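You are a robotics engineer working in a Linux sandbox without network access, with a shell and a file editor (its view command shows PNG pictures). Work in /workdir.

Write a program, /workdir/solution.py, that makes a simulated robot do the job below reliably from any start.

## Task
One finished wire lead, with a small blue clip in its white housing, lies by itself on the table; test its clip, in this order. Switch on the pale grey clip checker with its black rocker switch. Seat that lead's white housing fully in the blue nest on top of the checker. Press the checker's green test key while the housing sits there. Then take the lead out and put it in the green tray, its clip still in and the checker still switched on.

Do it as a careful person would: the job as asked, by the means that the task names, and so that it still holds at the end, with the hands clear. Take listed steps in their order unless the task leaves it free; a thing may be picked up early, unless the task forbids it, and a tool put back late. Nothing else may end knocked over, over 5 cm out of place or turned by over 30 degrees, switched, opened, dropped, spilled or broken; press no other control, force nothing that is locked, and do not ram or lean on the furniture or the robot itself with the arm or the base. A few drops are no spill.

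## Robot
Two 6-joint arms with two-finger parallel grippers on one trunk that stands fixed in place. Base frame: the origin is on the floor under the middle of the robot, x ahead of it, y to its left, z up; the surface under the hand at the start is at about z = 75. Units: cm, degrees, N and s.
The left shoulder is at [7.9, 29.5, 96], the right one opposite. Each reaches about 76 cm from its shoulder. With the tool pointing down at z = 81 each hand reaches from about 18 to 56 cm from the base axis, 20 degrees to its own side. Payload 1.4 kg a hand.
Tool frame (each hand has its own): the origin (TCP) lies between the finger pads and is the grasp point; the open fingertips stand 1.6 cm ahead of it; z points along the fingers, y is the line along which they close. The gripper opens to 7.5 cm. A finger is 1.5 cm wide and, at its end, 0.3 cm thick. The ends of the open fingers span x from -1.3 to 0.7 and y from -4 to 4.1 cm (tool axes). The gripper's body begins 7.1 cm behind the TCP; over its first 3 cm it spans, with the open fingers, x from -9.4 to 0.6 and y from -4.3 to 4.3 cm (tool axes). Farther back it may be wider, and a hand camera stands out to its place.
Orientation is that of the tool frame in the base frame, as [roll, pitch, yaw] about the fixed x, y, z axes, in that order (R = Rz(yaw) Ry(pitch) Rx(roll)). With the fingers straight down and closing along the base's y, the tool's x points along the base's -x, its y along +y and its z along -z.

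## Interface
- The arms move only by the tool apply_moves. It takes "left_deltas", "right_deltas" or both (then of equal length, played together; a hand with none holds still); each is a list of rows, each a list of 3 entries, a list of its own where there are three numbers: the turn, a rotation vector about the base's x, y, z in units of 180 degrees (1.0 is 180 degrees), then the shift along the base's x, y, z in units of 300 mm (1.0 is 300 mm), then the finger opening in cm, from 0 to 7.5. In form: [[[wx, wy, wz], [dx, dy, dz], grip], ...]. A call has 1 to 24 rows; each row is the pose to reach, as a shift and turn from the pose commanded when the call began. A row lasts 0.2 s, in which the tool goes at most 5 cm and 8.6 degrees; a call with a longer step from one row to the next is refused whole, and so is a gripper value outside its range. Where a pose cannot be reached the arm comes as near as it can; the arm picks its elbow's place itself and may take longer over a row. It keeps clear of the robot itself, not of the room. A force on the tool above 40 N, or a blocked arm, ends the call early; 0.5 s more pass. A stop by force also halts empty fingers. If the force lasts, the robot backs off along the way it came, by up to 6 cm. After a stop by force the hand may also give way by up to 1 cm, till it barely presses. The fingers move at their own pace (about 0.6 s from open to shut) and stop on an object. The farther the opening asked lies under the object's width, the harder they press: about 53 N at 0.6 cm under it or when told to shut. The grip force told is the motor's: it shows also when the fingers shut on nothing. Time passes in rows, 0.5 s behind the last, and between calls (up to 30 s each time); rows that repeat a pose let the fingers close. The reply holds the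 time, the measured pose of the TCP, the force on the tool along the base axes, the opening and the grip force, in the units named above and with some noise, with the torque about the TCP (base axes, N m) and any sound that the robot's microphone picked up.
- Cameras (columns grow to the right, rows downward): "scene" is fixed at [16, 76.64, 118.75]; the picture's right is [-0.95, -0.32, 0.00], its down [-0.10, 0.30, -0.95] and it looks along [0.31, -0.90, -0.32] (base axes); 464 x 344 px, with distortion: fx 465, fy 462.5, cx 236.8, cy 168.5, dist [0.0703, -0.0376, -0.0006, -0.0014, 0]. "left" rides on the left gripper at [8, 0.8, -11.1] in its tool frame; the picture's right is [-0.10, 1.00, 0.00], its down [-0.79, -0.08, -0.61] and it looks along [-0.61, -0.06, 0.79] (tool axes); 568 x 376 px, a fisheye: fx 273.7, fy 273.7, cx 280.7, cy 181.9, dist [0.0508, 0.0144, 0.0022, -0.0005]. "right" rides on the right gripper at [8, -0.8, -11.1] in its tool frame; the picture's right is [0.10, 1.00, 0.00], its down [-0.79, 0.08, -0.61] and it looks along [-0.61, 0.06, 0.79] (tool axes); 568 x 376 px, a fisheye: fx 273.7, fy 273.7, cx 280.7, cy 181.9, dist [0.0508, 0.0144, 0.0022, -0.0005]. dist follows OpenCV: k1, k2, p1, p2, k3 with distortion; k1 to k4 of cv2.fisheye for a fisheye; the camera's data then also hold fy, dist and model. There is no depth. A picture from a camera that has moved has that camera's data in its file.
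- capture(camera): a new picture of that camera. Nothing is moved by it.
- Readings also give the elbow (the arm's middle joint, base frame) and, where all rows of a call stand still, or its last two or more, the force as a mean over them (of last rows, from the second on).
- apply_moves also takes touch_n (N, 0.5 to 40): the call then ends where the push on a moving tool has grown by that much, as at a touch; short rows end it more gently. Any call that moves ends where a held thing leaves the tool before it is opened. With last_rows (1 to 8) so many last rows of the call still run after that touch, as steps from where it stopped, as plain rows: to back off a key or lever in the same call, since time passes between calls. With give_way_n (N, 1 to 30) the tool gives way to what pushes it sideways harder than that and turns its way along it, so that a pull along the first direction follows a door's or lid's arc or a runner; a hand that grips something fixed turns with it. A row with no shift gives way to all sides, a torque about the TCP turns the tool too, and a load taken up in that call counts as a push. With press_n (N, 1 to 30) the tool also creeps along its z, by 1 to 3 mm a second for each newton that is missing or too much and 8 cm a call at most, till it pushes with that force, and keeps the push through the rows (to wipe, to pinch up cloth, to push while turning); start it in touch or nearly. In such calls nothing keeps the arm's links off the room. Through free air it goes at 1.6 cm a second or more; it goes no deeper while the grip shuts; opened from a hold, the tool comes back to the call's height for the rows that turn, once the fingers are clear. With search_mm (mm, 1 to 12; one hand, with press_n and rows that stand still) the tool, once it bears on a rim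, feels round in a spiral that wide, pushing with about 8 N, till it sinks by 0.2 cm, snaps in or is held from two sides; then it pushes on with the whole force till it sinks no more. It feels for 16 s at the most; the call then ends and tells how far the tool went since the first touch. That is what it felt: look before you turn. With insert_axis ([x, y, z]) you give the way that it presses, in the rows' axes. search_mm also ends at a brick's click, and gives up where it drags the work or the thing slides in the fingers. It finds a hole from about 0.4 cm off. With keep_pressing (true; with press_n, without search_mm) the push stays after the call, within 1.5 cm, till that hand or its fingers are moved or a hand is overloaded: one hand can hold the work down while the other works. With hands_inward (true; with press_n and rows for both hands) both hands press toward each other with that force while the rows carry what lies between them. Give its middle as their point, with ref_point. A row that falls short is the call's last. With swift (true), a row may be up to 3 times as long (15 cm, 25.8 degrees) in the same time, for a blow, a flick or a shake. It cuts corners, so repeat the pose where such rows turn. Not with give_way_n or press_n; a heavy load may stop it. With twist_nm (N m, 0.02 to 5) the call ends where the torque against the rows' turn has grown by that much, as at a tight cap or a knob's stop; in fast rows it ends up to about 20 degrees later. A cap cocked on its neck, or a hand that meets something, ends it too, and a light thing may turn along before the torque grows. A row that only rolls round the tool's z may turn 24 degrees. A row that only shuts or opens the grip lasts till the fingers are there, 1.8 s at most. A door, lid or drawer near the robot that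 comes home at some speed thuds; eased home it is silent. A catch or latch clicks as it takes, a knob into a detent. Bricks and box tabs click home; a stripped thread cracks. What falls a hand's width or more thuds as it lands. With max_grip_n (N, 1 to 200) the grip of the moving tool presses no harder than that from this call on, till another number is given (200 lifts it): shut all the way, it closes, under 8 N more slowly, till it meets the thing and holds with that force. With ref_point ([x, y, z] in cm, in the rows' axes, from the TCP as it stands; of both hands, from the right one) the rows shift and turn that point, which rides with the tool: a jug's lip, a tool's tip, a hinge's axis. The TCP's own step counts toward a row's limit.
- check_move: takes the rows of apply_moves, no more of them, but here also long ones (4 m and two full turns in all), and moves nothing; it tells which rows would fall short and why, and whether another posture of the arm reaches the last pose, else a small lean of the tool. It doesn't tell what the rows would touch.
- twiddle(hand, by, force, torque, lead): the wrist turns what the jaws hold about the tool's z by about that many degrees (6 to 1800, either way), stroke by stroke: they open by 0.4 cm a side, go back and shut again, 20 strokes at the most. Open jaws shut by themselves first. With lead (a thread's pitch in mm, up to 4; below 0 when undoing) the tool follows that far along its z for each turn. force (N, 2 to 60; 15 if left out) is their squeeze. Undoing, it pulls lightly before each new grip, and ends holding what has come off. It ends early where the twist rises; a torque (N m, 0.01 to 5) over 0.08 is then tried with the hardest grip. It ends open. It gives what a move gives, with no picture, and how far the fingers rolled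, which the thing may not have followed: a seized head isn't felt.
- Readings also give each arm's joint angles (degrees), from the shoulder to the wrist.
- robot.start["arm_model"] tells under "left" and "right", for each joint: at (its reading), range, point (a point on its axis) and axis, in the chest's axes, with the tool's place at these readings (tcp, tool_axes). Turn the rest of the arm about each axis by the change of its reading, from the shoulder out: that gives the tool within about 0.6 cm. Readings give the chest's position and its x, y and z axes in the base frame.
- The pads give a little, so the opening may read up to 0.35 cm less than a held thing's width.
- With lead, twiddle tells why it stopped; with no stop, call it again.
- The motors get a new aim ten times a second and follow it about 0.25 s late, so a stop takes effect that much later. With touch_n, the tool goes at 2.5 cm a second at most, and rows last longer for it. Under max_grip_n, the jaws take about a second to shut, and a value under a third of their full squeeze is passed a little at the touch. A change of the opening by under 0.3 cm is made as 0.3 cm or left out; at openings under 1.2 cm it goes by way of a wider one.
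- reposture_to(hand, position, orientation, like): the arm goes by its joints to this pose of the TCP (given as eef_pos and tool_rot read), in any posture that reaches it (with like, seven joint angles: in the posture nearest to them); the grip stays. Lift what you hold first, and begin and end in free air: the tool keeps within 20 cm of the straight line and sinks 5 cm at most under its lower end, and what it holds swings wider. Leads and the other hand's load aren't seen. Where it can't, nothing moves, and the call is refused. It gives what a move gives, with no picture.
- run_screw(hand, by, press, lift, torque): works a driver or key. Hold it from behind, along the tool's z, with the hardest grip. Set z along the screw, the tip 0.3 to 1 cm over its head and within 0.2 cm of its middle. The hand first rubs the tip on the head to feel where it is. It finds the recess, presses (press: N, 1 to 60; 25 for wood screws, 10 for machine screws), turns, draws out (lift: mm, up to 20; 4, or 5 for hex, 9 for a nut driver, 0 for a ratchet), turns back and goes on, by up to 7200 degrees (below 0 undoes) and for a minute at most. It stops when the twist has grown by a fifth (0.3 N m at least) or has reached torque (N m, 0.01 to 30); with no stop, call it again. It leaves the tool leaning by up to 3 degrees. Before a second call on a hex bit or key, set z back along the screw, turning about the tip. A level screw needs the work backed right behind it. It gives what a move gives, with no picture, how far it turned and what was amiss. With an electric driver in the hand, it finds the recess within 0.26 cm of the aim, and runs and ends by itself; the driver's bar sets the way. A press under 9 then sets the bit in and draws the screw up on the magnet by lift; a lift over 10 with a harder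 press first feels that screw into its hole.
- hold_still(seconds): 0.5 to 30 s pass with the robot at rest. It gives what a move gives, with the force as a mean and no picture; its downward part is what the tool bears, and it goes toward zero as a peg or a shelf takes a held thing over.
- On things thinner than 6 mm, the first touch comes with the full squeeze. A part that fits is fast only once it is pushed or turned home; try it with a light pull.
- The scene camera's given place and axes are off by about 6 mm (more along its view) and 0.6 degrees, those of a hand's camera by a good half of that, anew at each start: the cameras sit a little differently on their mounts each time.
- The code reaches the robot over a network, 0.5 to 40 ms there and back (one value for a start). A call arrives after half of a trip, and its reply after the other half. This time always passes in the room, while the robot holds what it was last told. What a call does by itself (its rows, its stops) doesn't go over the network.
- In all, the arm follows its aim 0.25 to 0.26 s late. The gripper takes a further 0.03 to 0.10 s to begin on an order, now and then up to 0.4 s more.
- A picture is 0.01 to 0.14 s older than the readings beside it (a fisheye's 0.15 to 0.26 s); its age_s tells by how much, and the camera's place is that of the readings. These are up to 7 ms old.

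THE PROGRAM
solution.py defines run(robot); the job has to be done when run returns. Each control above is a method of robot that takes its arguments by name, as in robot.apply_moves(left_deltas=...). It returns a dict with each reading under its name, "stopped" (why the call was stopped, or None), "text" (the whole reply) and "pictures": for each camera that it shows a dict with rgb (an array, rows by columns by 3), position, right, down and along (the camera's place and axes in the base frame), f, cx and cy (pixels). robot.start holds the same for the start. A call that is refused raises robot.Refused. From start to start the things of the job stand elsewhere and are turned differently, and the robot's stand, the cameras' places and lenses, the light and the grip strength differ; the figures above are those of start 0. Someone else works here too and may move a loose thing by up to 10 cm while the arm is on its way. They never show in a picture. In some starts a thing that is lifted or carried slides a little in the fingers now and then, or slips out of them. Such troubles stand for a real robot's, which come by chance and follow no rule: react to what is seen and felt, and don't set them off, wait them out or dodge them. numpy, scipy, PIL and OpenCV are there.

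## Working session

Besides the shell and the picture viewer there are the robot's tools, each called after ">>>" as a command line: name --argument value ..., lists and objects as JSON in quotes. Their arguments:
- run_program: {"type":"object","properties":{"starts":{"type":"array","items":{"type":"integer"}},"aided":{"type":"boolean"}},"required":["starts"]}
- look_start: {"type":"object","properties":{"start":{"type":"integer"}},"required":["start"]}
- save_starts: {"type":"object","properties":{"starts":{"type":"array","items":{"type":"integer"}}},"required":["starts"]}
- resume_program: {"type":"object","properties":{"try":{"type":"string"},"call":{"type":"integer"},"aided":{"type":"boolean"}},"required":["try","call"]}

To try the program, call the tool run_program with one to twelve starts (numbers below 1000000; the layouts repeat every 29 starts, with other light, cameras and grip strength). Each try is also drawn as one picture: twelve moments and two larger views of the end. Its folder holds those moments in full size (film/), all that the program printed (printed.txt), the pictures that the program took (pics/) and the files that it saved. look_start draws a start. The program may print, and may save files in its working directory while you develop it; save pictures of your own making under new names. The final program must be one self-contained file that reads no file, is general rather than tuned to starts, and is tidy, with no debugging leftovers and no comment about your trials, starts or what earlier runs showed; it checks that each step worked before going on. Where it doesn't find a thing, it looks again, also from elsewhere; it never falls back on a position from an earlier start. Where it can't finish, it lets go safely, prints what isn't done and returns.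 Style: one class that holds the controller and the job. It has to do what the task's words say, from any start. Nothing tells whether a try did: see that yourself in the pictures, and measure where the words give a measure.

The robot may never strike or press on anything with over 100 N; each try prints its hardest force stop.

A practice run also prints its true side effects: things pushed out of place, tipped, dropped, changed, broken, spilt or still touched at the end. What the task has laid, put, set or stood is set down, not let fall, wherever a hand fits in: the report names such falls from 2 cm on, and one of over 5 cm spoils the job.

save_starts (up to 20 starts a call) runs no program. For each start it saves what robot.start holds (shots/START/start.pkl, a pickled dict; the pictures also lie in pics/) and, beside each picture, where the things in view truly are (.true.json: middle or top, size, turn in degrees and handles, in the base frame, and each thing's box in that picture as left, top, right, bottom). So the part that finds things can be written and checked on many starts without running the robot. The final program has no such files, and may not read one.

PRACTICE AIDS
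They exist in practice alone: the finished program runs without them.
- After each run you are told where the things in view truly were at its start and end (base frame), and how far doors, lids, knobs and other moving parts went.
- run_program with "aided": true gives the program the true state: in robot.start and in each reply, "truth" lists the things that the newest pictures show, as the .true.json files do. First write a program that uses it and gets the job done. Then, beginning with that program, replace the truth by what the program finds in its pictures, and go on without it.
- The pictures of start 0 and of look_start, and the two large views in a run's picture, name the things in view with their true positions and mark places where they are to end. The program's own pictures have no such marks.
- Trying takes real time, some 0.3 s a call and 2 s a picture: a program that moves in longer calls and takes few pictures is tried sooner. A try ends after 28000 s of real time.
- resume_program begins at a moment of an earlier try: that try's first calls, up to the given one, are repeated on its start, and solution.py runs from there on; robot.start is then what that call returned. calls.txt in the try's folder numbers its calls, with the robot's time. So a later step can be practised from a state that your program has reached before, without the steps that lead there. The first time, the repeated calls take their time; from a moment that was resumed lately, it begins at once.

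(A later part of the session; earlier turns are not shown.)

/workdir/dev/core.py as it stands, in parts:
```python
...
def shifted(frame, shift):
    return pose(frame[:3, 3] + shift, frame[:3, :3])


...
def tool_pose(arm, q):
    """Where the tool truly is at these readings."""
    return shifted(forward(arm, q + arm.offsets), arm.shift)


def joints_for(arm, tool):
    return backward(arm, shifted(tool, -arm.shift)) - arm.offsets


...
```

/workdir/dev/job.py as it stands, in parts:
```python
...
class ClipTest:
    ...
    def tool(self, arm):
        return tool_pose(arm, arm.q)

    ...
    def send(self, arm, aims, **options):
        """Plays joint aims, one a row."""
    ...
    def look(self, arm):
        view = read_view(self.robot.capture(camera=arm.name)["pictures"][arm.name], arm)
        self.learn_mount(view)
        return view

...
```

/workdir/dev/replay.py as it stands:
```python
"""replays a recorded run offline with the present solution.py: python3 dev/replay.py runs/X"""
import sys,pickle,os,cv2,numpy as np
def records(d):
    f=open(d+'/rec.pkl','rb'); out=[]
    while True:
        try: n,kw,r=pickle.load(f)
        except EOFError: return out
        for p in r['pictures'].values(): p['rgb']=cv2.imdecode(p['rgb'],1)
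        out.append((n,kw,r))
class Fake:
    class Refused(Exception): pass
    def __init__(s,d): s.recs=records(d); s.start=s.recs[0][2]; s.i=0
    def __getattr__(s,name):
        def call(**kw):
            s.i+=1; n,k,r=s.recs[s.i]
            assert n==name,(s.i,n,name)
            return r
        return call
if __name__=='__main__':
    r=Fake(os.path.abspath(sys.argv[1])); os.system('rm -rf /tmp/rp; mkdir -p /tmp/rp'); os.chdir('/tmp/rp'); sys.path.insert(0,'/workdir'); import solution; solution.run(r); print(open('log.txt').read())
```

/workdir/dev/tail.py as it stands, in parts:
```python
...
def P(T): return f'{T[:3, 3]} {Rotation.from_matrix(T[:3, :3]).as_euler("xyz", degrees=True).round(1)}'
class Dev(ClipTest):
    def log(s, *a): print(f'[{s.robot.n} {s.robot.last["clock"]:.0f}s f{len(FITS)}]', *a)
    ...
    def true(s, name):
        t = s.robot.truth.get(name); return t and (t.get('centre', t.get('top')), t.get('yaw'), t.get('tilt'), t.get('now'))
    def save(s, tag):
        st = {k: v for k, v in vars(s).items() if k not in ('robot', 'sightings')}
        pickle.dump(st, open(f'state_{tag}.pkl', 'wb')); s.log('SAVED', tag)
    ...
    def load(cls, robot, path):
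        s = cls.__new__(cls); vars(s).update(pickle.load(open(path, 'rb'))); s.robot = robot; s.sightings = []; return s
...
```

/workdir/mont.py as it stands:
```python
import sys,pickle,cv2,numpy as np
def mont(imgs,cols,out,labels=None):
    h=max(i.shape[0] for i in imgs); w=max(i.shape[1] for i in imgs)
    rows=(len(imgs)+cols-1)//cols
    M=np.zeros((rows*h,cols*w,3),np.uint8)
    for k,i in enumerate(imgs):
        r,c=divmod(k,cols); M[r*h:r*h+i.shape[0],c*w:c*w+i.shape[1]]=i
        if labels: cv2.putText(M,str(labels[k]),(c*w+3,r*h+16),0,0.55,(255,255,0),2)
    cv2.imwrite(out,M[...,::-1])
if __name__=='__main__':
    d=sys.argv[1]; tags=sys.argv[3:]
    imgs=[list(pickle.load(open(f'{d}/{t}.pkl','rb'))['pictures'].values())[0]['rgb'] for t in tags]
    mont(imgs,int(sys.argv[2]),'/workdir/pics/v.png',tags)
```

```bash
cd /workdir && cat dev/job.py && cat dev/tail.py && cat dev/e4.py && cat build.py
```

```text
# ---------------------------------------------------------------- the job

class ClipTest:
    """Drives the two arms and does the job."""

    def __init__(self, robot):
        self.robot = robot
        self.arms = [read_arm(robot.start, hand) for hand in HANDS]
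        self.checker, self.switched_on, self.sightings = None, False, []
        self.tray, self.housing = None, None
        for arm in self.arms:
            self.learn_mount(read_view(robot.start["pictures"][arm.name], arm))

    # ------------------------------------------------------------ controller

    def tool(self, arm):
        return tool_pose(arm, arm.q)

    def other(self, arm):
        return self.arms[arm is self.arms[0]]

    def send(self, arm, aims, **options):
        """Plays joint aims, one a row."""
        for first in range(0, len(aims), 24):
            start, part = forward(arm, arm.aim), aims[first:first + 24]
            rows = [[(Rotation.from_matrix(tool[:3, :3] @ start[:3, :3].T).as_rotvec() / np.pi).tolist(),
                     ((tool[:3, 3] - start[:3, 3]) / 30).tolist(), arm.grip] for tool in (forward(arm, q) for q in part)]
            reply = self.robot.apply_moves(**{arm.name + "_deltas": rows}, **options)
            for each in self.arms:
                each.q, each.opening = read_joints(each, reply), reply[each.name + "_gripper_width"]
            arm.aim = arm.q if reply["stopped"] else part[-1]
            if reply["stopped"]:
                return False
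        return True

    def follow(self, arm, goals, hold=0):
        """Takes the joints through goals; each aim leads its goal by the friction that holds the joint back."""
        before = [arm.q] * 3 + goals
        aims = [goal + PLAY * np.tanh((goal - earlier) / 0.15) for goal, earlier in zip(goals, before)]
        return self.send(arm, aims + aims[-1:] * hold)

    def reach(self, arm, tool):
        q = joints_for(arm, tool)
        if joint_room(arm, q) < 1:
            raise RuntimeError(f"the {arm.name} arm cannot reach")
        return q

    def slide(self, arm, tool, step=1.5):
        """Moves the tool along a straight line."""
        start = self.tool(arm)
        way = difference(start, tool)
        count = int(max(np.linalg.norm(way[:3]), np.linalg.norm(way[3:]) / 3) / step) + 1
        return self.follow(arm, [self.reach(arm, nudged(start, way * (k + 1) / count)) for k in range(count)])

    def route(self, arm, start, end, splits=2):
        """Joint goals from one free pose to another, by a way that doesn't sag toward the table."""
        path = start + np.linspace(0, 1, 41)[:, None] * (end - start)
        tools = [tool_pose(arm, q) for q in path]
        heights = np.array([lowest(tool) for tool in tools])
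        sag = min(heights[0], heights[-1], TABLE + 12) - heights.min()
        if sag > 1 and splits:
            via = joints_for(arm, shifted(tools[heights.argmin()], (sag + 2) * Z))
            if joint_room(arm, via) > 1:
                return self.route(arm, start, via, splits - 1) + self.route(arm, via, end, splits - 1)
        steps = np.array([difference(a, b) for a, b in zip(tools, tools[1:])])
        count = int(40 * max(np.linalg.norm(steps[:, :3], axis=1).max() / 3.3, np.linalg.norm(steps[:, 3:], axis=1).max() / 6)) + 2
        even = np.arange(1, count + 1) / count
        return list(start + (even / 2 + (1 - np.cos(np.pi * even)) / 4)[:, None] * (end - start))

    def travel(self, arm, tool):
        return self.follow(arm, self.route(arm, arm.q, self.reach(arm, tool)), hold=1)

    def settle(self, arm, tool, within=0.1, tries=8):
        """Works the joints through their friction until the fingertips are at their place."""
        goal = self.reach(arm, tool)
        for _ in range(tries):
            miss = difference(self.tool(arm) @ pose(TIP_Z * Z), tool @ pose(TIP_Z * Z))
            if np.linalg.norm(miss[:3]) < within and np.linalg.norm(miss[3:]) < 0.7:
                return True
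            self.follow(arm, [goal])
        return False

    def set_grip(self, arm, opening):
        arm.grip = opening
        self.send(arm, [arm.aim] * 3)

    def park(self, arm):
        self.travel(arm, pose(arm.base + (22, 2 * arm.side, 2), facing(0, 0)))

    def look(self, arm):
        view = read_view(self.robot.capture(camera=arm.name)["pictures"][arm.name], arm)
        self.learn_mount(view)
        return view

    # ------------------------------------------------------------ finding things

    def learn_mount(self, view):
        arm = view.arm
        if arm.mount_share < 0.85 and view.opening > 6:
            mount, share = fit_mount(view, arm.mount)
            if share > max(arm.mount_share, 0.5):
                arm.mount, arm.mount_share = mount, share

    def sight_checker(self, view, rough):
        """Looks for the checker where it was last, then all over the picture."""
        fit = None if self.checker is None else fit_checker(view, self.checker, self.switched_on, rough)
        for spot in [] if fit else spot_checker(view, TABLE_AREA):
            fit = fit or fit_checker(view, spot, self.switched_on, True)
        if fit:
            self.checker = camera_pose(view) @ fit.pose
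        return fit

    def bearing(self, arm, point):
        return heading(point - arm.base)

    def search(self, arm, find, places):
        """Looks at one place after another until find gives something."""
        for point in places:
            point = np.array([*point[:2], TABLE])
            for slant in (20, 35, 50):
                tool = viewpoint(arm, point, 34, slant, self.bearing(arm, point) / 2)
                if joint_room(arm, joints_for(arm, tool)) > 8:
                    self.travel(arm, tool)
                    found = find(self.look(arm))
                    if found is not None:
                        return found
                    break
        return None

    def calibrate(self, arm, count=5):
        """Sees the checker from postures that differ widely and finds the errors of the arm's readings."""
        target = place(self.checker, KEY_TOP / 2)
        tools = [viewpoint(arm, target, distance, slant, self.bearing(arm, target) + yaw, roll)
                 for distance, slant, yaw, roll in product((22, 30, 40), (30, 45, 60), (-35, 0, 35), (-60, 0, 60))]
        postures = [joints_for(arm, tool) for tool in tools if lowest(tool) > TABLE + 11
                    and place(inverse(self.checker) @ tool, HULL)[:, 0].max() < 3]
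        postures = np.array([q for q in postures if joint_room(arm, q) > 10])
        taken = [view.q for view, _ in self.sightings if view.arm is arm] or [postures.mean(0)]
        for _ in range(2 * count):
            if sum(view.arm is arm for view, _ in self.sightings) >= count:
                return
            q = postures[np.linalg.norm(postures[:, None] - taken, axis=2).min(1).argmax()]
            taken.append(q)
            self.travel(arm, tool_pose(arm, q))
            view = self.look(arm)
            fit = self.sight_checker(view, True)
            if fit:
                self.sightings.append((view, fit))
                self.solve_calibration()

    def solve_calibration(self):
        spread = np.r_[np.tile([2, 2, 2, 2, 2, 4, 0.5, 0.5, 0.5], 2)]

        def misses(values):
            for arm, own in zip(self.arms, values[:18].reshape(2, 9)):
                arm.offsets, arm.shift = own[:6], own[6:]
            self.checker = pose((*values[18:20], TABLE + NEST_HEIGHT), turn(2, values[20]))
            return np.concatenate([values[:18] / spread] + [
                difference(self.checker, camera_pose(view) @ fit.pose) / np.sqrt(np.diag(fit.covariance) + np.repeat((0.01, 0.06), 3))
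                for view, fit in self.sightings])

        start = np.r_[np.zeros(18), self.checker[:2, 3], heading(self.checker[:3, 0])]
        return misses(least_squares(misses, start, loss="soft_l1", f_scale=2).x)

    def survey(self):
        for arm in self.arms:
            self.park(arm)
        for arm in self.arms:
            if self.checker is None:
                self.search(arm, lambda view: self.sight_checker(view, True), SEARCH_PLACES)
            self.calibrate(arm)
            self.park(arm)

    def sight_housing(self, view, near=None):
        area = TABLE_AREA if near is None else around(near, 14)
        spots = list(spot_housings(view, area, TABLE + 0.6))
        if near is not None:
            spots.sort(key=lambda spot: np.linalg.norm(spot[:3, 3] - near))
        for spot in spots:
            housing = fit_lying_housing(view, shifted(spot, -0.2 * Z))
            if housing is not None:
                return housing
        return None

    # ------------------------------------------------------------ handling the lead

    def room(self, arm, *tools):
        return min(joint_room(arm, joints_for(arm, tool)) for tool in tools)

    def pick(self, arm, housing, tilt):
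        self.set_grip(arm, 3.0)
        for height in (6, 1.5):
            tool = shifted(housing @ nose_grip(tilt), height * Z)
            (self.travel if height == 6 else self.slide)(arm, tool)
            self.settle(arm, tool, 0.3)
            housing = fit_lying_housing(self.look(arm), housing)
        tool = housing @ nose_grip(tilt)
        self.slide(arm, shifted(tool, 0.1 * Z), 0.5)
        self.settle(arm, tool, 0.15)
        arm.held = centred(inverse(self.tool(arm)) @ housing)
        self.set_grip(arm, 0.0)
        self.slide(arm, shifted(tool, 8 * Z))

    def meeting_place(self, giver, holder, grip):
        side = holder.side
        poses = [pose((x, 0, z), turn(2, -side * yaw) @ turn(1, pitch) @ turn(0, side * roll))
                 for x, z, yaw, pitch, roll in product((36, 42), (TABLE + 13, TABLE + 17), (0, 20, 40), (45, 60, 75), (30, 45, 60, 75))]
        poses = [each for each in poses if min(lowest(each @ grip), lowest(each @ inverse(giver.held))) > TABLE + 8]
        return max(poses, key=lambda each: min(self.room(giver, each @ inverse(giver.held)), self.room(holder, each @ grip)))

    def sight_held(self, view, guess, spread):
        to_camera = inverse(camera_pose(view))
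        start = camera_pose(view) @ match_outline(view, to_camera @ guess, housing_outline, 10, masked=False)
        return fit_outline([(view, to_camera, housing_outline)], start, spread, (3, 2, 1.5), guess, masked=False)

    def watch_pose(self, arm):
        """A pose beside the checker from which the arm's camera sees the nest from the side."""
        tools = []
        for back, beside, height, tilt, yaw in product((9, 12, 15), (14, 17), (5, 7), (45, 55, 65), (10, 25)):
            rotation = self.checker[:3, :3] @ facing(tilt, -arm.side * yaw)
            tool = pose(place(self.checker, (-back, arm.side * beside, height)) - rotation @ arm.mount[:3, 3], rotation)
            sight = unit(place(inverse(tool @ arm.mount) @ self.checker, -Z))
            if sight[2] > 0.6 and abs(sight[1]) < 0.5 and abs(place(inverse(self.checker), tool[:3, 3])[1]) > 10:
                tools.append(tool)
        return max(tools, key=lambda tool: min(self.room(arm, tool), 8))


# ================================================================ dev only
import sys, pickle, time, traceback, os
np.set_printoptions(precision=2, suppress=True, linewidth=220)
class Tee:
    def __init__(s): s.f = open('log.txt', 'w')
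    def write(s, t): s.f.write(t); s.f.flush()
    def flush(s): pass
class Rec:
    """records all calls"""
    def __init__(s, robot):
        s.r = robot; s.start = robot.start; s.Refused = robot.Refused; s.n = 0; s.npic = 0; s.f = open('rec.pkl', 'wb'); s.truth = {}; s.last = dict(robot.start)
        s.keep('start', {}, robot.start)
    def keep(s, name, kw, rep):
        d = dict(rep); d.pop('arm_model', None) if name != 'start' else 0
        d['pictures'] = {k: {**p, 'rgb': cv2.imencode('.png', np.asarray(p['rgb']))[1]} for k, p in rep.get('pictures', {}).items()}
        pickle.dump((name, kw, d), s.f); s.f.flush(); s.last.update(rep)
        for t in rep.get('truth') or []: s.truth[t['name']] = t
    def __getattr__(s, name):
        def call(**kw):
            rep = getattr(s.r, name)(**kw); s.n += 1; s.keep(name, kw, rep)
            if rep.get('stopped'): print('STOPPED', s.n, rep['text'])
            return rep
        return call
FITS = []
def _overlay(v, in_camera, edges, masked, label, size=150):
    e, p, n = draw_outline(v, in_camera, edges, masked)
    if not len(p): p = v.middle[None]
    c = (p.min(0) + p.max(0)) / 2; w = max((p.max(0) - p.min(0)).max() * 1.2 + 25, 60); z = 2 * size / w
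    M = np.array([[z, 0, size - c[0] * z], [0, z, size - c[1] * z]])
    o = cv2.warpAffine(((v.linear / np.percentile(v.linear, 99.7)).clip(0, 1) ** (1 / 2.4) * 255).astype(np.uint8), M, (2 * size, 2 * size), flags=cv2.INTER_CUBIC)
    for a in p * z + M[:, 2]: cv2.circle(o, tuple((a * 16).astype(int)), 16, (255, 0, 255), -1, cv2.LINE_AA, 4)
    cv2.putText(o, label, (3, 14), 0, 0.45, (255, 255, 0), 1)
    return o
_fit_outline = fit_outline
def fit_outline(sights, guess, spread, reaches, prior=None, masked=True):
    fit = _fit_outline(sights, guess, spread, reaches, prior, masked)
    for v, to_camera, shape in sights:
        ic = to_camera @ fit.pose
        os.makedirs('fits', exist_ok=True)
        cv2.imwrite(f'fits/{len(FITS):03d}.png', _overlay(v, ic, shape(inverse(ic)[:3, 3]), masked, f'{len(FITS)} c{getattr(v, "call", 0)} {v.arm.name[0]} {fit.share:.2f}')[..., ::-1]); FITS.append(1)
    return fit
def P(T): return f'{T[:3, 3]} {Rotation.from_matrix(T[:3, :3]).as_euler("xyz", degrees=True).round(1)}'
class Dev(ClipTest):
    def log(s, *a): print(f'[{s.robot.n} {s.robot.last["clock"]:.0f}s f{len(FITS)}]', *a)
    def look(s, arm):
        v = super().look(arm); v.call = s.robot.n; return v
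    def true(s, name):
        t = s.robot.truth.get(name); return t and (t.get('centre', t.get('top')), t.get('yaw'), t.get('tilt'), t.get('now'))
    def save(s, tag):
        st = {k: v for k, v in vars(s).items() if k not in ('robot', 'sightings')}
        pickle.dump(st, open(f'state_{tag}.pkl', 'wb')); s.log('SAVED', tag)
    @classmethod
    def load(cls, robot, path):
        s = cls.__new__(cls); vars(s).update(pickle.load(open(path, 'rb'))); s.robot = robot; s.sightings = []; return s
def run(robot):
    out = sys.stdout; sys.stdout = Tee(); t = time.time()
    try: experiment(Rec(robot))
    except Exception:
        traceback.print_exc(file=sys.stdout); print(traceback.format_exc()[-400:], file=out)
    print('real time', round(time.time() - t)); sys.stdout = out
def experiment(robot):
    j = Dev.load(robot, '/workdir/dev/st17_handed.pkl'); L, R = j.arms
    j.park(R)
    def at(h, yaw=0): return j.checker @ pose((0, 0, NEST_DEPTH + h), turn(2, yaw)) @ SEATED @ inverse(L.held)
    j.travel(L, at(6)); j.slide(L, at(2))
    W = j.watch_pose(R); j.log(P(W), R.q)
    j.travel(R, shifted(W, 6 * Z)); j.slide(R, W); j.send(R, [R.aim])
    j.save('hover')
    for h, yaw in ((2, 0), (1.2, 15), (1.2, -15), (1.0, 0), (.6, 0)):
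        j.slide(L, at(h, yaw), .5); j.settle(L, at(h, yaw), .2); j.log(h, yaw, j.tool(L)[:3, 3] - at(h, yaw)[:3, 3])
        sights = []
        for a in (L, R):
            v = j.look(a); fit = fit_checker(v, j.checker, False, False)
            j.log(a.name, fit and (fit.share, difference(j.checker, camera_pose(v) @ fit.pose), np.sqrt(np.diag(fit.covariance))))
            if fit: sights.append((v, fit.pose, housing_outline))
        guess = inverse(j.checker) @ j.tool(L) @ L.held
        fit = fit_outline(sights, guess, [.4] * 3 + [3] * 3, (6, 4, 3, 2, 1.5), masked=False)
        j.log('housing', fit.share, difference(guess, fit.pose), np.sqrt(np.diag(fit.covariance)), fit.pose[:3, 3], j.true('finished wire lead'))
    j.save('low')
import sys
parts=['dev/core.py','dev/job.py']+(['dev/tail.py',sys.argv[1]] if len(sys.argv)>1 else ['dev/end.py'])
open('/workdir/solution.py','w').write(''.join(open('/workdir/'+p).read() for p in parts))
compile(open('/workdir/solution.py').read(),'s','exec')
```

```bash
cd /workdir && ls runs && cat dev/util.py fits.py pv.py
```

```text
003_start2
004_start2
005_start17
006_start17
007_start17
007_start46
008_start17
009_start17
010_start17
011_start17
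import sys,pickle,json,glob,time; sys.path[:0]=['/workdir','/workdir/dev']
from core import *
from mont import mont
np.set_printoptions(precision=2,suppress=True,linewidth=220)
def pview(r,h,start):
    arm=read_arm(start,h); arm.q=backward(arm,read_tool(r,h)); arm.opening=r[h+'_gripper_width']
    return read_view(r['pictures'][h],arm)
def rgb(v): return (v.linear**(1/2.2)*255).clip(0,255).astype(np.uint8)
def overlay(v,in_camera,edges,size=200,zoom=None,masked=True,label=None):
    e,p,n=draw_outline(v,in_camera,edges,masked)
    if not len(p): return cv2.resize(rgb(v),(size*2,size*2))
    c=(p.min(0)+p.max(0))/2; w=max((p.max(0)-p.min(0)).max()*1.2+10,40); z=zoom or 2*size/w
    M=np.array([[z,0,size-c[0]*z],[0,z,size-c[1]*z]])
    o=cv2.warpAffine(((v.linear/np.percentile(v.linear,99.5)).clip(0,1)**(1/2.4)*255).astype(np.uint8),M,(2*size,2*size),flags=cv2.INTER_CUBIC)
    for a in p*z+M[:,2]: cv2.circle(o,tuple((a*16).astype(int)),20,(255,0,255),-1,cv2.LINE_AA,4)
    if label: cv2.putText(o,label,(3,14),0,0.45,(255,255,0),1)
    return o
from replay import records
import copy
def views(run,state):
    """all captured views of a run with the calibration of a saved state"""
    st=pickle.load(open(state,'rb')); arms={a.name:a for a in st['arms']}; out={}; last={}
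    for i,(n,kw,r) in enumerate(records(run)):
        if 'left_eef_pos' in r: last=r
        if n=='capture':
            h=kw['camera']; a=arms[h]; a.q=read_joints(a,last); a.opening=last[h+'_gripper_width']
            v=read_view(r['pictures'][h],a); v.truth={t['name']:t for t in r.get('truth') or []}; v.reply=last; v.tools={k:tool_pose(b,read_joints(b,last)) for k,b in arms.items()}; out[i]=v
    return st,out
def P(T): return f'{T[:3, 3]} {Rotation.from_matrix(T[:3, :3]).as_euler("xyz", degrees=True).round(1)}'
import sys,glob,cv2
from mont import mont
d=sys.argv[1]; fs=sorted(glob.glob(d+'/fits/*.png'))
sel=[]
for a in sys.argv[3:]:
    lo,_,hi=a.partition(':'); sel+=fs[int(lo or 0):int(hi) if hi else None] if _ else [fs[int(lo)]]
mont([cv2.imread(f)[...,::-1] for f in sel or fs],int(sys.argv[2]),'/workdir/pics/v.png')
"""pv.py rundir cols [a:b ...] : montage of the captured pictures"""
import sys; sys.path.insert(0,'/workdir/dev')
from replay import records
from mont import mont
import numpy as np
r=records(sys.argv[1]); pics=[(i,k,p['rgb']) for i,(n,kw,x) in enumerate(r) if n=='capture' for k,p in x['pictures'].items()]
sel=[]
for a in sys.argv[3:]:
    lo,_,hi=a.partition(':'); sel+=pics[int(lo or 0):int(hi) if hi else None] if _ else [p for p in pics if p[0]==int(lo)]
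sel=sel or pics
mont([((p[2]/255.)**.8*255).astype(np.uint8) for p in sel],int(sys.argv[2]),'/workdir/pics/p.png',[f'{p[0]} {p[1]}' for p in sel])
```

```bash
cd /workdir && sed -n 328,350p dev/core.py; cat dev/e1.py dev/e2.py dev/e3.py; cat dev/replay.py dev/dry.py; cat runs/011_start17/log.txt; ls runs/011_start17; tail -5 runs/011_start17/calls.txt; cat shots/17/*left*.true.json | head -80
```

```text
        front, back, outer = (TIP_FRONT, y, TIP_Z), (TIP_BACK, y, TIP_Z), (TIP_FRONT, y + side * 0.3, TIP_Z)
        inside = np.array([0, y + side * 0.4, 0])
        parts += [edge_outline(eye, front, outer, inside, mix, 3, (0.35, 0.65)),
                  edge_outline(eye, front, back, inside, mix, 4, (0.3, 0.8)),
                  edge_outline(eye, back, (TIP_BACK - 1.32, y, 0.1), inside, mix, 6, (0.2, 1.0)),
                  edge_outline(eye, outer, (TIP_FRONT + 0.05, y + side * 0.747, -1.2), inside, mix, 8, (0.15, 0.9))]
    return np.vstack(parts)


def draw_outline(view, in_camera, edges, masked):
    """The edges of an outline that are in the picture, with their pixels and their outward directions there."""
    pixels = project(view, place(in_camera, edges[:, :3]))
    normals = unit(project(view, place(in_camera, edges[:, :3] + 0.02 * edges[:, 3:6])) - pixels)
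    keep = in_picture(view, pixels)
    if masked and len(edges):
        keep &= sample(gripper_mask(view), pixels[None], cv2.INTER_NEAREST)[0] == 0
    return edges[keep], pixels[keep], normals[keep]


def match_outline(view, guess, shape, reach, depths=(0,), yaws=(0,), masked=True):
    """Slides an outline over the picture; gives the thing's pose in the camera where the contrast fits best."""
    best, stride = (-np.inf, guess), 1 if reach <= 12 else 2
    shifts = np.array(list(product(range(-reach, reach + 1, stride), repeat=2)))
def experiment(robot):
    j = Dev(robot); L, R = j.arms
    j.survey()
    j.log('checker', P(j.checker), j.true('checker nest'))
    print(j.solve_calibration()[18:].reshape(-1, 6))
    for a in j.arms: print(a.name, a.offsets, a.shift, a.mount[:3, 3], a.mount_share)
    j.tray = j.search(L, lambda v: find_tray(v, TABLE_AREA), [(52, 15), (62, 15), (42, 15)]); j.log('tray', j.tray is not None and P(j.tray), j.true('pass tray'))
    j.park(L)
    H = j.search(R, j.sight_housing, [(40, -5), (40, 10)]); j.log('housing', P(H), j.true('finished wire lead'))
    j.housing = H; j.save('survey')
    j.set_grip(R, 3)
    for up in (6, 2.5, 1.2):
        T = shifted(H @ nose_grip(10), up * Z)
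        (j.travel if up == 6 else j.slide)(R, T)
        goal = j.reach(R, T)
        for k in range(6):
            j.log(up, 'err', j.tool(R)[:3, 3] - T[:3, 3], 'dq', R.q - goal, 'lead', R.aim - R.q)
            j.follow(R, [goal])
        H = fit_lying_housing(j.look(R), H); j.log('housing', P(H))
    T = H @ nose_grip(10)
    j.slide(R, T, 0.4); j.settle(R, T); j.log('down', j.tool(R)[:3, 3] - T[:3, 3], robot.last['right_ft_force'])
    j.look(R)
    j.set_grip(R, 0); j.log('grip', R.opening, j.tool(R)[:3, 3] - T[:3, 3]); j.look(R)
    j.slide(R, shifted(T, 10 * Z)); j.look(R); j.log('up', R.opening, j.true('finished wire lead'))
    j.save('picked')
def experiment(robot):
    j = Dev.load(robot, '/workdir/dev/st17_survey.pkl'); L, R = j.arms
    j.park(R)
    T = shifted(j.checker @ pose((0, 0, -0.1), turn(1, 90)) @ rear_grip(55), 6 * Z)
    j.travel(L, shifted(T, 4 * Z)); j.slide(L, T)
    out = []
    def note(tag): out.append((tag, robot.last['clock'], L.aim.copy(), L.q.copy(), robot.last['left_ft_force']))
    note('start')
    for k in range(3):
        j.send(L, [L.aim] * 8); note('hold')
    sc = np.array([0.05, 0.15, 0.12, 0.1, 0.08, 0.08])
    for sg, n in ((-1, 20), (1, 24), (-1, 20)):
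        for k in range(n):
            j.send(L, [L.aim + sg * sc]); note('step')
        for k in range(2):
            j.send(L, [L.aim] * 8); note('hold')
    pickle.dump(out, open('stair.pkl', 'wb'))
def experiment(robot):
    j = Dev.load(robot, '/workdir/dev/st17_survey.pkl'); L, R = j.arms
    j.pick(R, j.housing, 10); j.log('picked', R.opening, P(R.held), P(inverse(nose_grip(10))))
    j.look(R); j.log(P(j.tool(R) @ R.held), j.true('finished wire lead'))
    grip = rear_grip(55); H = j.meeting_place(R, L, grip); j.log('meet', P(H))
    j.travel(R, H @ inverse(R.held)); H = j.tool(R) @ R.held
    j.set_grip(L, 3.0)
    j.travel(L, H @ grip @ pose(-10 * Z))
    j.save('meet')
    for back in (5, 2, 0):
        T = H @ grip @ pose(-back * Z)
        j.slide(L, T); j.settle(L, T, 0.15); j.log(back, 'err', j.tool(L)[:3, 3] - T[:3, 3], L.aim - L.q)
        fit = j.sight_held(j.look(L), H, [.3] * 3 + [2] * 3); j.log('seen', fit.share, difference(j.tool(R) @ R.held, fit.pose), np.sqrt(np.diag(fit.covariance)), P(fit.pose), j.true('finished wire lead')); H = fit.pose
    j.look(R)
    L.held = centred(inverse(j.tool(L)) @ H)
    j.set_grip(L, 0); j.log('closed', L.opening); j.look(L)
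    j.set_grip(R, 3); j.slide(R, j.tool(R) @ pose(-3 * Z)); j.look(R); j.slide(R, j.tool(R) @ pose(-5 * Z)); j.look(R)
    fit = j.sight_held(j.look(L), j.tool(L) @ L.held, [.3] * 3 + [2] * 3); j.log('held', fit.share, difference(j.tool(L) @ L.held, fit.pose), L.opening, j.true('finished wire lead'))
    j.save('handed')
"""replays a recorded run offline with the present solution.py: python3 dev/replay.py runs/X"""
import sys,pickle,os,cv2,numpy as np
def records(d):
    f=open(d+'/rec.pkl','rb'); out=[]
    while True:
        try: n,kw,r=pickle.load(f)
        except EOFError: return out
        for p in r['pictures'].values(): p['rgb']=cv2.imdecode(p['rgb'],1)
        out.append((n,kw,r))
class Fake:
    class Refused(Exception): pass
    def __init__(s,d): s.recs=records(d); s.start=s.recs[0][2]; s.i=0
    def __getattr__(s,name):
        def call(**kw):
            s.i+=1; n,k,r=s.recs[s.i]
            assert n==name,(s.i,n,name)
            return r
        return call
if __name__=='__main__':
    r=Fake(os.path.abspath(sys.argv[1])); os.system('rm -rf /tmp/rp; mkdir -p /tmp/rp'); os.chdir('/tmp/rp'); sys.path.insert(0,'/workdir'); import solution; solution.run(r); print(open('log.txt').read())
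"""kinematic dry run up to the first failure; pictures are the start's"""
import sys,pickle,os,numpy as np
sys.path.insert(0,'/workdir'); os.system('rm -rf /tmp/rp; mkdir -p /tmp/rp'); os.chdir('/tmp/rp')
import solution as S
from scipy.spatial.transform import Rotation as Rot
class Dry:
    class Refused(Exception): pass
    def __init__(s,st):
        s.start=st; s.arm={h:S.read_arm(st,h) for h in S.HANDS}; s.T={h:S.forward(s.arm[h],s.arm[h].q) for h in S.HANDS}; s.rep={k:v for k,v in st.items() if k!='pictures'}
    def apply_moves(s,**kw):
        for h in S.HANDS:
            T0=prev=s.T[h]
            for w,d,g in kw.get(h+'_deltas',[]):
                T=S.pose(T0[:3,3]+np.array(d)*30,Rot.from_rotvec(np.array(w)*np.pi).as_matrix()@T0[:3,:3]); e=S.difference(prev,T); prev=T
                assert np.linalg.norm(e[:3])<5 and np.linalg.norm(e[3:])<8.6,e
                s.T[h]=T; s.rep[h+'_gripper_width']=g; s.rep['clock']+=.2
            q=S.backward(s.arm[h],s.T[h]); s.rep[h+'_joint angles']=list(np.insert(q,2,0)); s.rep[h+'_eef_pos']=list(s.T[h][:3,3])
        return dict(s.rep,stopped=None,pictures={})
    def capture(s,camera): return dict(stopped=None,pictures={camera:s.start['pictures'][camera]})
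if __name__=='__main__':
    S.run(Dry(pickle.load(open('/workdir/shots/17/start.pkl','rb')))); print(open('log.txt').read())
[3 180s f0] [ 62.08 -11.53  83.58] [-180.    45.  -170.4] [ -5.13  -2.11 106.51  75.41  88.92  -0.21]
[6 186s f0] SAVED hover
[7 187s f0] 2 0 [ 0.04  0.16 -0.  ]
[8 187s f1] left (np.float64(0.8109756097560976), array([-0.15, -0.07,  0.51, -0.45,  0.3 ,  0.06]), array([0.01, 0.  , 0.01, 0.06, 0.1 , 0.09]))
[9 187s f2] right (np.float64(0.8098591549295775), array([-0.04,  0.2 ,  0.2 , -0.22, -0.22,  0.04]), array([0.02, 0.02, 0.01, 0.1 , 0.11, 0.13]))
[9 187s f4] housing 0.3229166666666667 [ 0.1   0.1   0.11  0.47 -2.09 -1.07] [0.02 0.01 0.02 1.45 1.28 0.71] [0.15 0.26 3.1 ] ([57.8, -0.1, 83.5], -88.0, 1, None)
[14 193s f4] 1.2 15 [-0.01  0.15 -0.14]
[15 193s f5] left (np.float64(0.8525641025641025), array([-0.28, -0.21,  0.45, -0.38,  0.3 , -0.07]), array([0.01, 0.01, 0.01, 0.06, 0.08, 0.1 ]))
[16 193s f6] right (np.float64(0.8461538461538461), array([-0.04,  0.25,  0.21, -0.16, -0.29,  0.12]), array([0.01, 0.02, 0.01, 0.09, 0.11, 0.12]))
[16 193s f8] housing 0.6770833333333334 [ 0.33  0.16  0.27  0.31  2.13 -0.95] [0.01 0.01 0.02 1.2  1.21 0.5 ] [0.21 0.37 1.94] ([57.9, 0.0, 82.6], -73.0, 1, None)
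[19 199s f8] 1.2 -15 [-0.   -0.05  0.  ]
[20 199s f9] left (np.float64(0.779874213836478), array([-0.09, -0.07,  0.47, -0.17, -0.05,  0.23]), array([0.01, 0.01, 0.01, 0.06, 0.11, 0.08]))
[21 199s f10] right (np.float64(0.8321678321678322), array([-0.06,  0.17,  0.2 , -0.27, -0.13, -0.01]), array([0.01, 0.02, 0.01, 0.1 , 0.11, 0.12]))
[21 199s f12] housing 0.3645833333333333 [-0.11  0.02  0.14  2.26  1.26  3.42] [0.02 0.01 0.01 0.99 0.98 0.49] [ 0.15 -0.07  2.51] ([57.7, -0.3, 82.7], -103.0, 1, None)
[24 204s f12] 1.0 0 [-0.04 -0.03  0.01]
[25 204s f13] left (np.float64(0.8012048192771084), array([-0.24, -0.17,  0.5 , -0.37,  0.32,  0.02]), array([0.01, 0.  , 0.01, 0.06, 0.09, 0.09]))
[26 204s f14] right (np.float64(0.8391608391608392), array([-0.06,  0.15,  0.21, -0.36, -0.13, -0.11]), array([0.01, 0.02, 0.01, 0.1 , 0.12, 0.13]))
[26 204s f16] housing 0.3020833333333333 [-0.07  0.1   0.11  0.02 -1.24  3.58] [0.02 0.01 0.02 1.35 1.4  0.59] [0.06 0.06 2.28] ([57.7, -0.2, 82.5], -89.0, 1, None)
[35 211s f16] 0.6 0 [-0.17  0.19 -0.19]
[36 211s f17] left (np.float64(0.8472222222222222), array([-0.24, -0.05,  0.43, -0.33,  0.44,  0.13]), array([0.01, 0.01, 0.01, 0.06, 0.1 , 0.09]))
[37 211s f18] right (np.float64(0.8041958041958042), array([-0.04,  0.18,  0.22, -0.25, -0.23, -0.01]), array([0.01, 0.02, 0.01, 0.1 , 0.11, 0.12]))
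[37 211s f20] housing 0.6354166666666666 [ 0.29  0.1   0.05  1.39  0.7  -0.65] [0.01 0.01 0.01 1.12 0.97 0.49] [-0.13  0.29  1.32] ([57.6, -0.1, 82.0], -89.0, 1, None)
[37 211s f20] SAVED low
real time 135
calls.txt
film
film.png
fits
log.txt
pics
printed.txt
rec.pkl
solution.py
state_hover.pkl
state_low.pkl
119 209.2 s apply_moves
120 209.9 s apply_moves
121 210.7 s apply_moves
122 210.7 s capture
123 210.8 s capturecat: 'shots/17/*left*.true.json': No such file or directory
```

```bash
cd /workdir && python3 pv.py runs/011_start17 2 -4: ; ls runs/011_start17/film; cat runs/011_start17/printed.txt | head
```

```text
00_131s.png
01_138s.png
02_146s.png
03_146s.png
04_157s.png
05_165s.png
06_175s.png
07_186s.png
08_198s.png
09_198s.png
10_208s.png
11_211s.png
```

View /workdir/pics/p.png

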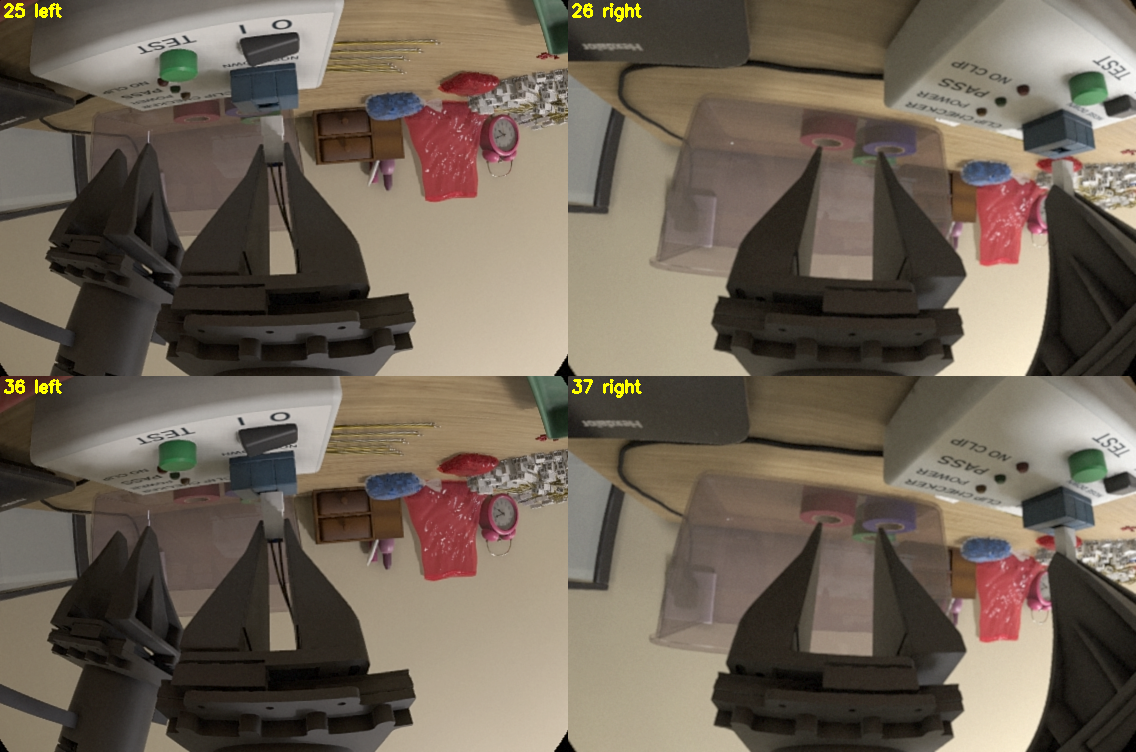

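```bash
cd /workdir && ls shots/17 shots/17/pics; python3 -c "
import json,glob
for f in glob.glob('shots/17/pics/*scene*.true.json'):
    d=json.load(open(f))
    for t in (d if isinstance(d,list) else d.get('things',d)): print(t)
"
```

```text
shots/17:
pics
start.pkl

shots/17/pics:
000_left.json
000_left.png
000_left.true.json
000_right.json
000_right.png
000_right.true.json
000_scene.json
000_scene.png
000_scene.true.json
{'name': 'checker power switch', 'centre': [53.8, 0.3, 79.1], 'moves': 'turns', 'axis': [1.0, 0.0, 0.0], 'pivot': [53.8, 0.3, 79.0], 'now': -12.0, 'shut_open': [-12.0, 12.0], 'box': [360, 249, 372, 257]}
{'name': 'finished wire lead', 'centre': [34.2, -8.0, 75.4], 'size': [1.1, 0.8, 2.4], 'yaw': -90.0, 'tilt': 90, 'foot_top_z': [75.0, 75.8], 'box': [157, 301, 261, 312]}
{'name': 'checker nest', 'top': [57.7, -0.3, 79.4], 'size': [1.2, 0.9], 'yaw': -90.0}
{'name': 'checker test key', 'centre': [53.8, -3.5, 79.4], 'moves': 'slides', 'axis': [0.0, 0.0, -1.0], 'now': -0.0, 'shut_open': [0.0, 0.3], 'box': [370, 257, 381, 267]}
{'name': 'pass tray', 'centre': [49.7, 15.4, 76.3], 'size': [16.6, 8.5, 2.6], 'yaw': -127.0, 'tilt': 0, 'foot_top_z': [75.0, 77.6], 'box': [278, 216, 350, 261]}
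{'name': 'rework tray', 'centre': [45.3, -7.7, 76.3], 'size': [16.6, 8.5, 2.6], 'yaw': -90.0, 'tilt': 0, 'foot_top_z': [75.0, 77.6], 'box': [288, 263, 379, 338]}
{'name': 'parts scale tare button', 'centre': [43.9, -31.4, 76.9], 'handles': [[43.9, -31.4, 77.1]], 'moves': 'slides', 'axis': [0.0, 0.0, -1.0], 'now': -0.0, 'shut_open': [0.0, 0.2]}
{'name': 'parts scale', 'centre': [52.5, -25.9, 75.9], 'size': [17.0, 22.0, 1.8], 'yaw': -90.0, 'tilt': 0, 'foot_top_z': [75.0, 76.8], 'box': [326, 324, 476, 347]}
{'name': 'clip checker', 'centre': [56.5, -3.5, 77.8], 'size': [13.0, 10.0, 5.7], 'yaw': -90.0, 'tilt': 0, 'foot_top_z': [75.0, 80.7], 'box': [346, 241, 445, 309]}
{'name': 'flexible wire lead', 'centre': [62.8, -1.2, 75.4], 'size': [1.1, 0.8, 2.4], 'yaw': -178.0, 'tilt': 89, 'foot_top_z': [75.0, 75.8]}
{'name': 'flexible wire lead', 'centre': [64.1, -1.8, 75.4], 'size': [1.1, 0.8, 2.4], 'yaw': 179.0, 'tilt': 89, 'foot_top_z': [75.0, 75.8]}
{'name': 'flexible wire lead', 'centre': [52.5, 31.0, 78.3], 'size': [1.1, 0.8, 2.4], 'yaw': 122.0, 'tilt': 93, 'foot_top_z': [77.7, 78.8], 'box': [304, 198, 351, 206]}
{'name': 'flexible wire lead', 'centre': [65.4, -2.4, 75.4], 'size': [1.1, 0.8, 2.4], 'yaw': 177.0, 'tilt': 89, 'foot_top_z': [75.0, 75.8], 'box': [404, 244, 449, 284]}
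{'name': 'flexible wire lead', 'centre': [66.7, -3.0, 75.4], 'size': [1.1, 0.8, 2.4], 'yaw': 175.0, 'tilt': 89, 'foot_top_z': [75.0, 75.8], 'box': [414, 245, 459, 286]}
{'name': 'flexible wire lead', 'centre': [55.1, 31.0, 77.5], 'size': [1.1, 0.8, 2.4], 'yaw': 135.0, 'tilt': 89, 'foot_top_z': [77.0, 78.1], 'box': [315, 192, 349, 209]}
{'name': 'flexible wire lead', 'centre': [68.1, -1.2, 75.4], 'size': [1.1, 0.8, 2.4], 'yaw': 173.0, 'tilt': 89, 'foot_top_z': [75.0, 75.8], 'box': [419, 241, 461, 280]}
```

```bash
cd /workdir && cp runs/011_start17/state_low.pkl dev/st17_low.pkl && cp runs/011_start17/state_hover.pkl dev/st17_hover.pkl && cat > dev/e5.py <<'EOF'
def experiment(robot):
    j = Dev.load(robot, '/workdir/dev/st17_low.pkl'); L, R = j.arms
    j.log('before', P(j.tool(L)), L.aim - L.q)
    j.send(L, [L.aim] * 2, press_n=10, search_mm=4, insert_axis=[0, 0, -1])
    j.log(robot.last['text'])
    j.log('after', P(j.tool(L)), j.true('finished wire lead'))
    j.look(L); j.look(R); j.log(j.true('finished wire lead'), j.true('clip checker'))
    j.send(L, [L.aim] * 4); j.log('hold', P(j.tool(L)), robot.last['left_ft_force'])
    j.save('in')
    for k in range(4):
        j.send(L, [joints_for(L, shifted(tool_pose(L, L.aim), 0.5 * Z))]); j.log('up', P(j.tool(L)), robot.last['left_ft_force'])
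    j.look(L); j.look(R); j.log(j.true('finished wire lead'), j.true('clip checker'))
EOF
python3 build.py dev/e5.py
```

```text
(no output)
```

>>> resume_program --try "011_start17" --call 123 --aided true

```text
start 17: the program ran to its end; ended at 223 s after 10 calls; force stops 0; side effects: lead done is still touched; lead done/wire00 is still touched; picture: runs/012_start17/film.png
truly, at the start (base frame, cm): checker power switch middle [53.8, 0.3, 79.1], turned to -12.0 degrees (shut -12.0, open 12.0); finished wire lead middle [34.2, -8.0, 75.4], turned -90.0 degrees; checker nest top [57.7, -0.3, 79.4], turned -90.0 degrees; checker test key middle [53.8, -3.5, 79.4], slid to -0.0 (shut 0.0, open 0.3); pass tray middle [49.7, 15.4, 76.3], turned -127.0 degrees; rework tray middle [45.3, -7.7, 76.3], turned -90.0 degrees; parts scale tare button middle [43.9, -31.4, 76.9], slid to -0.0 (shut 0.0, open 0.2); parts scale middle [52.5, -25.9, 75.9], turned -90.0 degrees; clip checker middle [56.5, -3.5, 77.8], turned -90.0 degrees; flexible wire lead middle [62.8, -1.2, 75.4], turned -178.0 degrees; flexible wire lead middle [64.1, -1.8, 75.4], turned 179.0 degrees; flexible wire lead middle [52.5, 31.0, 78.3], turned 122.0 degrees; flexible wire lead middle [65.4, -2.4, 75.4], turned 177.0 degrees; flexible wire lead middle [66.7, -3.0, 75.4], turned 175.0 degrees; flexible wire lead middle [55.1, 31.0, 77.5], turned 135.0 degrees; flexible wire lead middle [68.1, -1.2, 75.4], turned 173.0 degrees
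truly, at the end (base frame, cm): checker power switch middle [53.8, 0.3, 79.1], turned to -12.0 degrees (shut -12.0, open 12.0); finished wire lead middle [59.6, 0.0, 81.1], turned -86.0 degrees; checker nest top [57.7, -0.3, 79.4], turned -90.0 degrees; checker test key middle [53.8, -3.5, 79.4], slid to -0.0 (shut 0.0, open 0.3); pass tray middle [49.7, 15.4, 76.3], turned -127.0 degrees; retainer clip middle [59.5, 0.1, 82.0], turned -86.0 degrees; clip checker middle [56.5, -3.5, 77.8], turned -90.0 degrees; flexible wire lead middle [62.8, -1.2, 75.4], turned -178.0 degrees; flexible wire lead middle [64.1, -1.8, 75.4], turned 179.0 degrees; flexible wire lead middle [65.4, -2.4, 75.4], turned 177.0 degrees; flexible wire lead middle [66.7, -3.0, 75.4], turned 175.0 degrees; flexible wire lead middle [68.1, -1.2, 75.4], turned 173.0 degrees; insulating tape roll middle [75.5, -10.7, 76.3], turned -90.0 degrees; insulating tape roll middle [75.0, -4.0, 76.3], turned -90.0 degrees; rework tray middle [45.3, -7.7, 76.3], turned -90.0 degrees; smoky storage box middle [78.5, -11.5, 82.5], turned -90.0 degrees
truly, parts that move: checker power switch turns from -12 (shut) to 12 (open) degrees: -12 at the start, -12 to -12 on the way, -12 at the end; checker test key slides from 0 (shut) to 3 (open) mm: -0 at the start, -0 to -0 on the way, -0 at the end; parts scale tare button slides from 0 (shut) to 2 (open) mm: -0 at the start, -0 to -0 on the way, -0 at the end
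```

```bash
cd /workdir && cat runs/012_start17/log.txt; python3 pv.py runs/012_start17 2
```

```text
[0 211s f0] before [57.05 -0.47 83.97] [179.6  55.3 179. ] [ 0.19  1.15 -1.36  0.95  0.52  0.59]
STOPPED 1 clock: 218.6
left_eef_pos: [59.27, -0.3, 81.74]
left_tool_rot: [-165.6, 62.5, -163.4]
left_ft_force: [1.9, -1.2, -0.1]
left_mean force: [-3.13, 2.21, 7.02]
left_moment: [-0.08, -0.12, 0.05]
left_gripper_width: 0.98
left_finger_force: 55.1
left_joint angles: [36.5, 53.9, 0.0, 85.1, -16.9, 122.5, 26.0]
left_elbow: [24.78, 16.1, 111.6]
right_eef_pos: [61.58, -11.47, 82.89]
right_tool_rot: [174.6, 43.9, -176.9]
right_ft_force: [0.7, -0.6, 0.0]
right_mean force: [-0.31, -0.29, 1.25]
right_moment: [0.0, -0.01, 0.0]
right_gripper_width: 2.95
right_finger_force: 0.1
right_joint angles: [19.2, 49.0, 0.0, 78.4, 8.8, 95.8, 11.6]
right_elbow: [26.7, -22.8, 113.29]
left joints allow a turn about the tool's z of: [140.0, -90.0]
the left tool went since the first touch: [0.9, 0.44, -1.43]
chest position: [0.01, 0.01, 95.98]
chest axes: [[1.0, 0.0, 0.0], [0.0, 1.0, 0.0], [0.0, 0.0, 1.0]]
stopped in row 2 (left hand): it sank and bears again, or is held from two sides; the commanded pose is now the measured one
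[1 219s f0] clock: 218.6
left_eef_pos: [59.27, -0.3, 81.74]
left_tool_rot: [-165.6, 62.5, -163.4]
left_ft_force: [1.9, -1.2, -0.1]
left_mean force: [-3.13, 2.21, 7.02]
left_moment: [-0.08, -0.12, 0.05]
left_gripper_width: 0.98
left_finger_force: 55.1
left_joint angles: [36.5, 53.9, 0.0, 85.1, -16.9, 122.5, 26.0]
left_elbow: [24.78, 16.1, 111.6]
right_eef_pos: [61.58, -11.47, 82.89]
right_tool_rot: [174.6, 43.9, -176.9]
right_ft_force: [0.7, -0.6, 0.0]
right_mean force: [-0.31, -0.29, 1.25]
right_moment: [0.0, -0.01, 0.0]
right_gripper_width: 2.95
right_finger_force: 0.1
right_joint angles: [19.2, 49.0, 0.0, 78.4, 8.8, 95.8, 11.6]
right_elbow: [26.7, -22.8, 113.29]
left joints allow a turn about the tool's z of: [140.0, -90.0]
the left tool went since the first touch: [0.9, 0.44, -1.43]
chest position: [0.01, 0.01, 95.98]
chest axes: [[1.0, 0.0, 0.0], [0.0, 1.0, 0.0], [0.0, 0.0, 1.0]]
stopped in row 2 (left hand): it sank and bears again, or is held from two sides; the commanded pose is now the measured one
[1 219s f0] after [59.11 -0.68 82.42] [-169.8   64.1 -168.4] ([60.0, -0.1, 80.6], -86.0, 10, None)
[3 219s f0] ([60.0, -0.1, 80.5], -86.0, 10, None) ([56.5, -3.5, 77.8], -90.0, 0, None)
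[4 220s f0] hold [59.08 -0.71 82.37] [-169.8   63.9 -168.6] [-0.5, -0.2, 0.1]
[4 220s f0] SAVED in
[5 221s f0] up [58.97 -0.57 82.24] [-170.8   63.4 -169.5] [2.9, -2.1, 0.0]
[6 222s f0] up [58.85 -0.54 82.33] [-171.5   63.1 -170.2] [2.5, -1.1, -0.2]
[7 222s f0] up [58.81 -0.49 82.69] [-171.8   63.  -170.4] [3.1, -2.0, -0.4]
[8 223s f0] up [58.78 -0.45 83.03] [-171.9   62.9 -170.6] [2.1, -1.0, 0.0]
[10 223s f0] ([59.6, 0.0, 81.1], -86.0, 9, None) ([56.5, -3.5, 77.8], -90.0, 0, None)
real time 28
```

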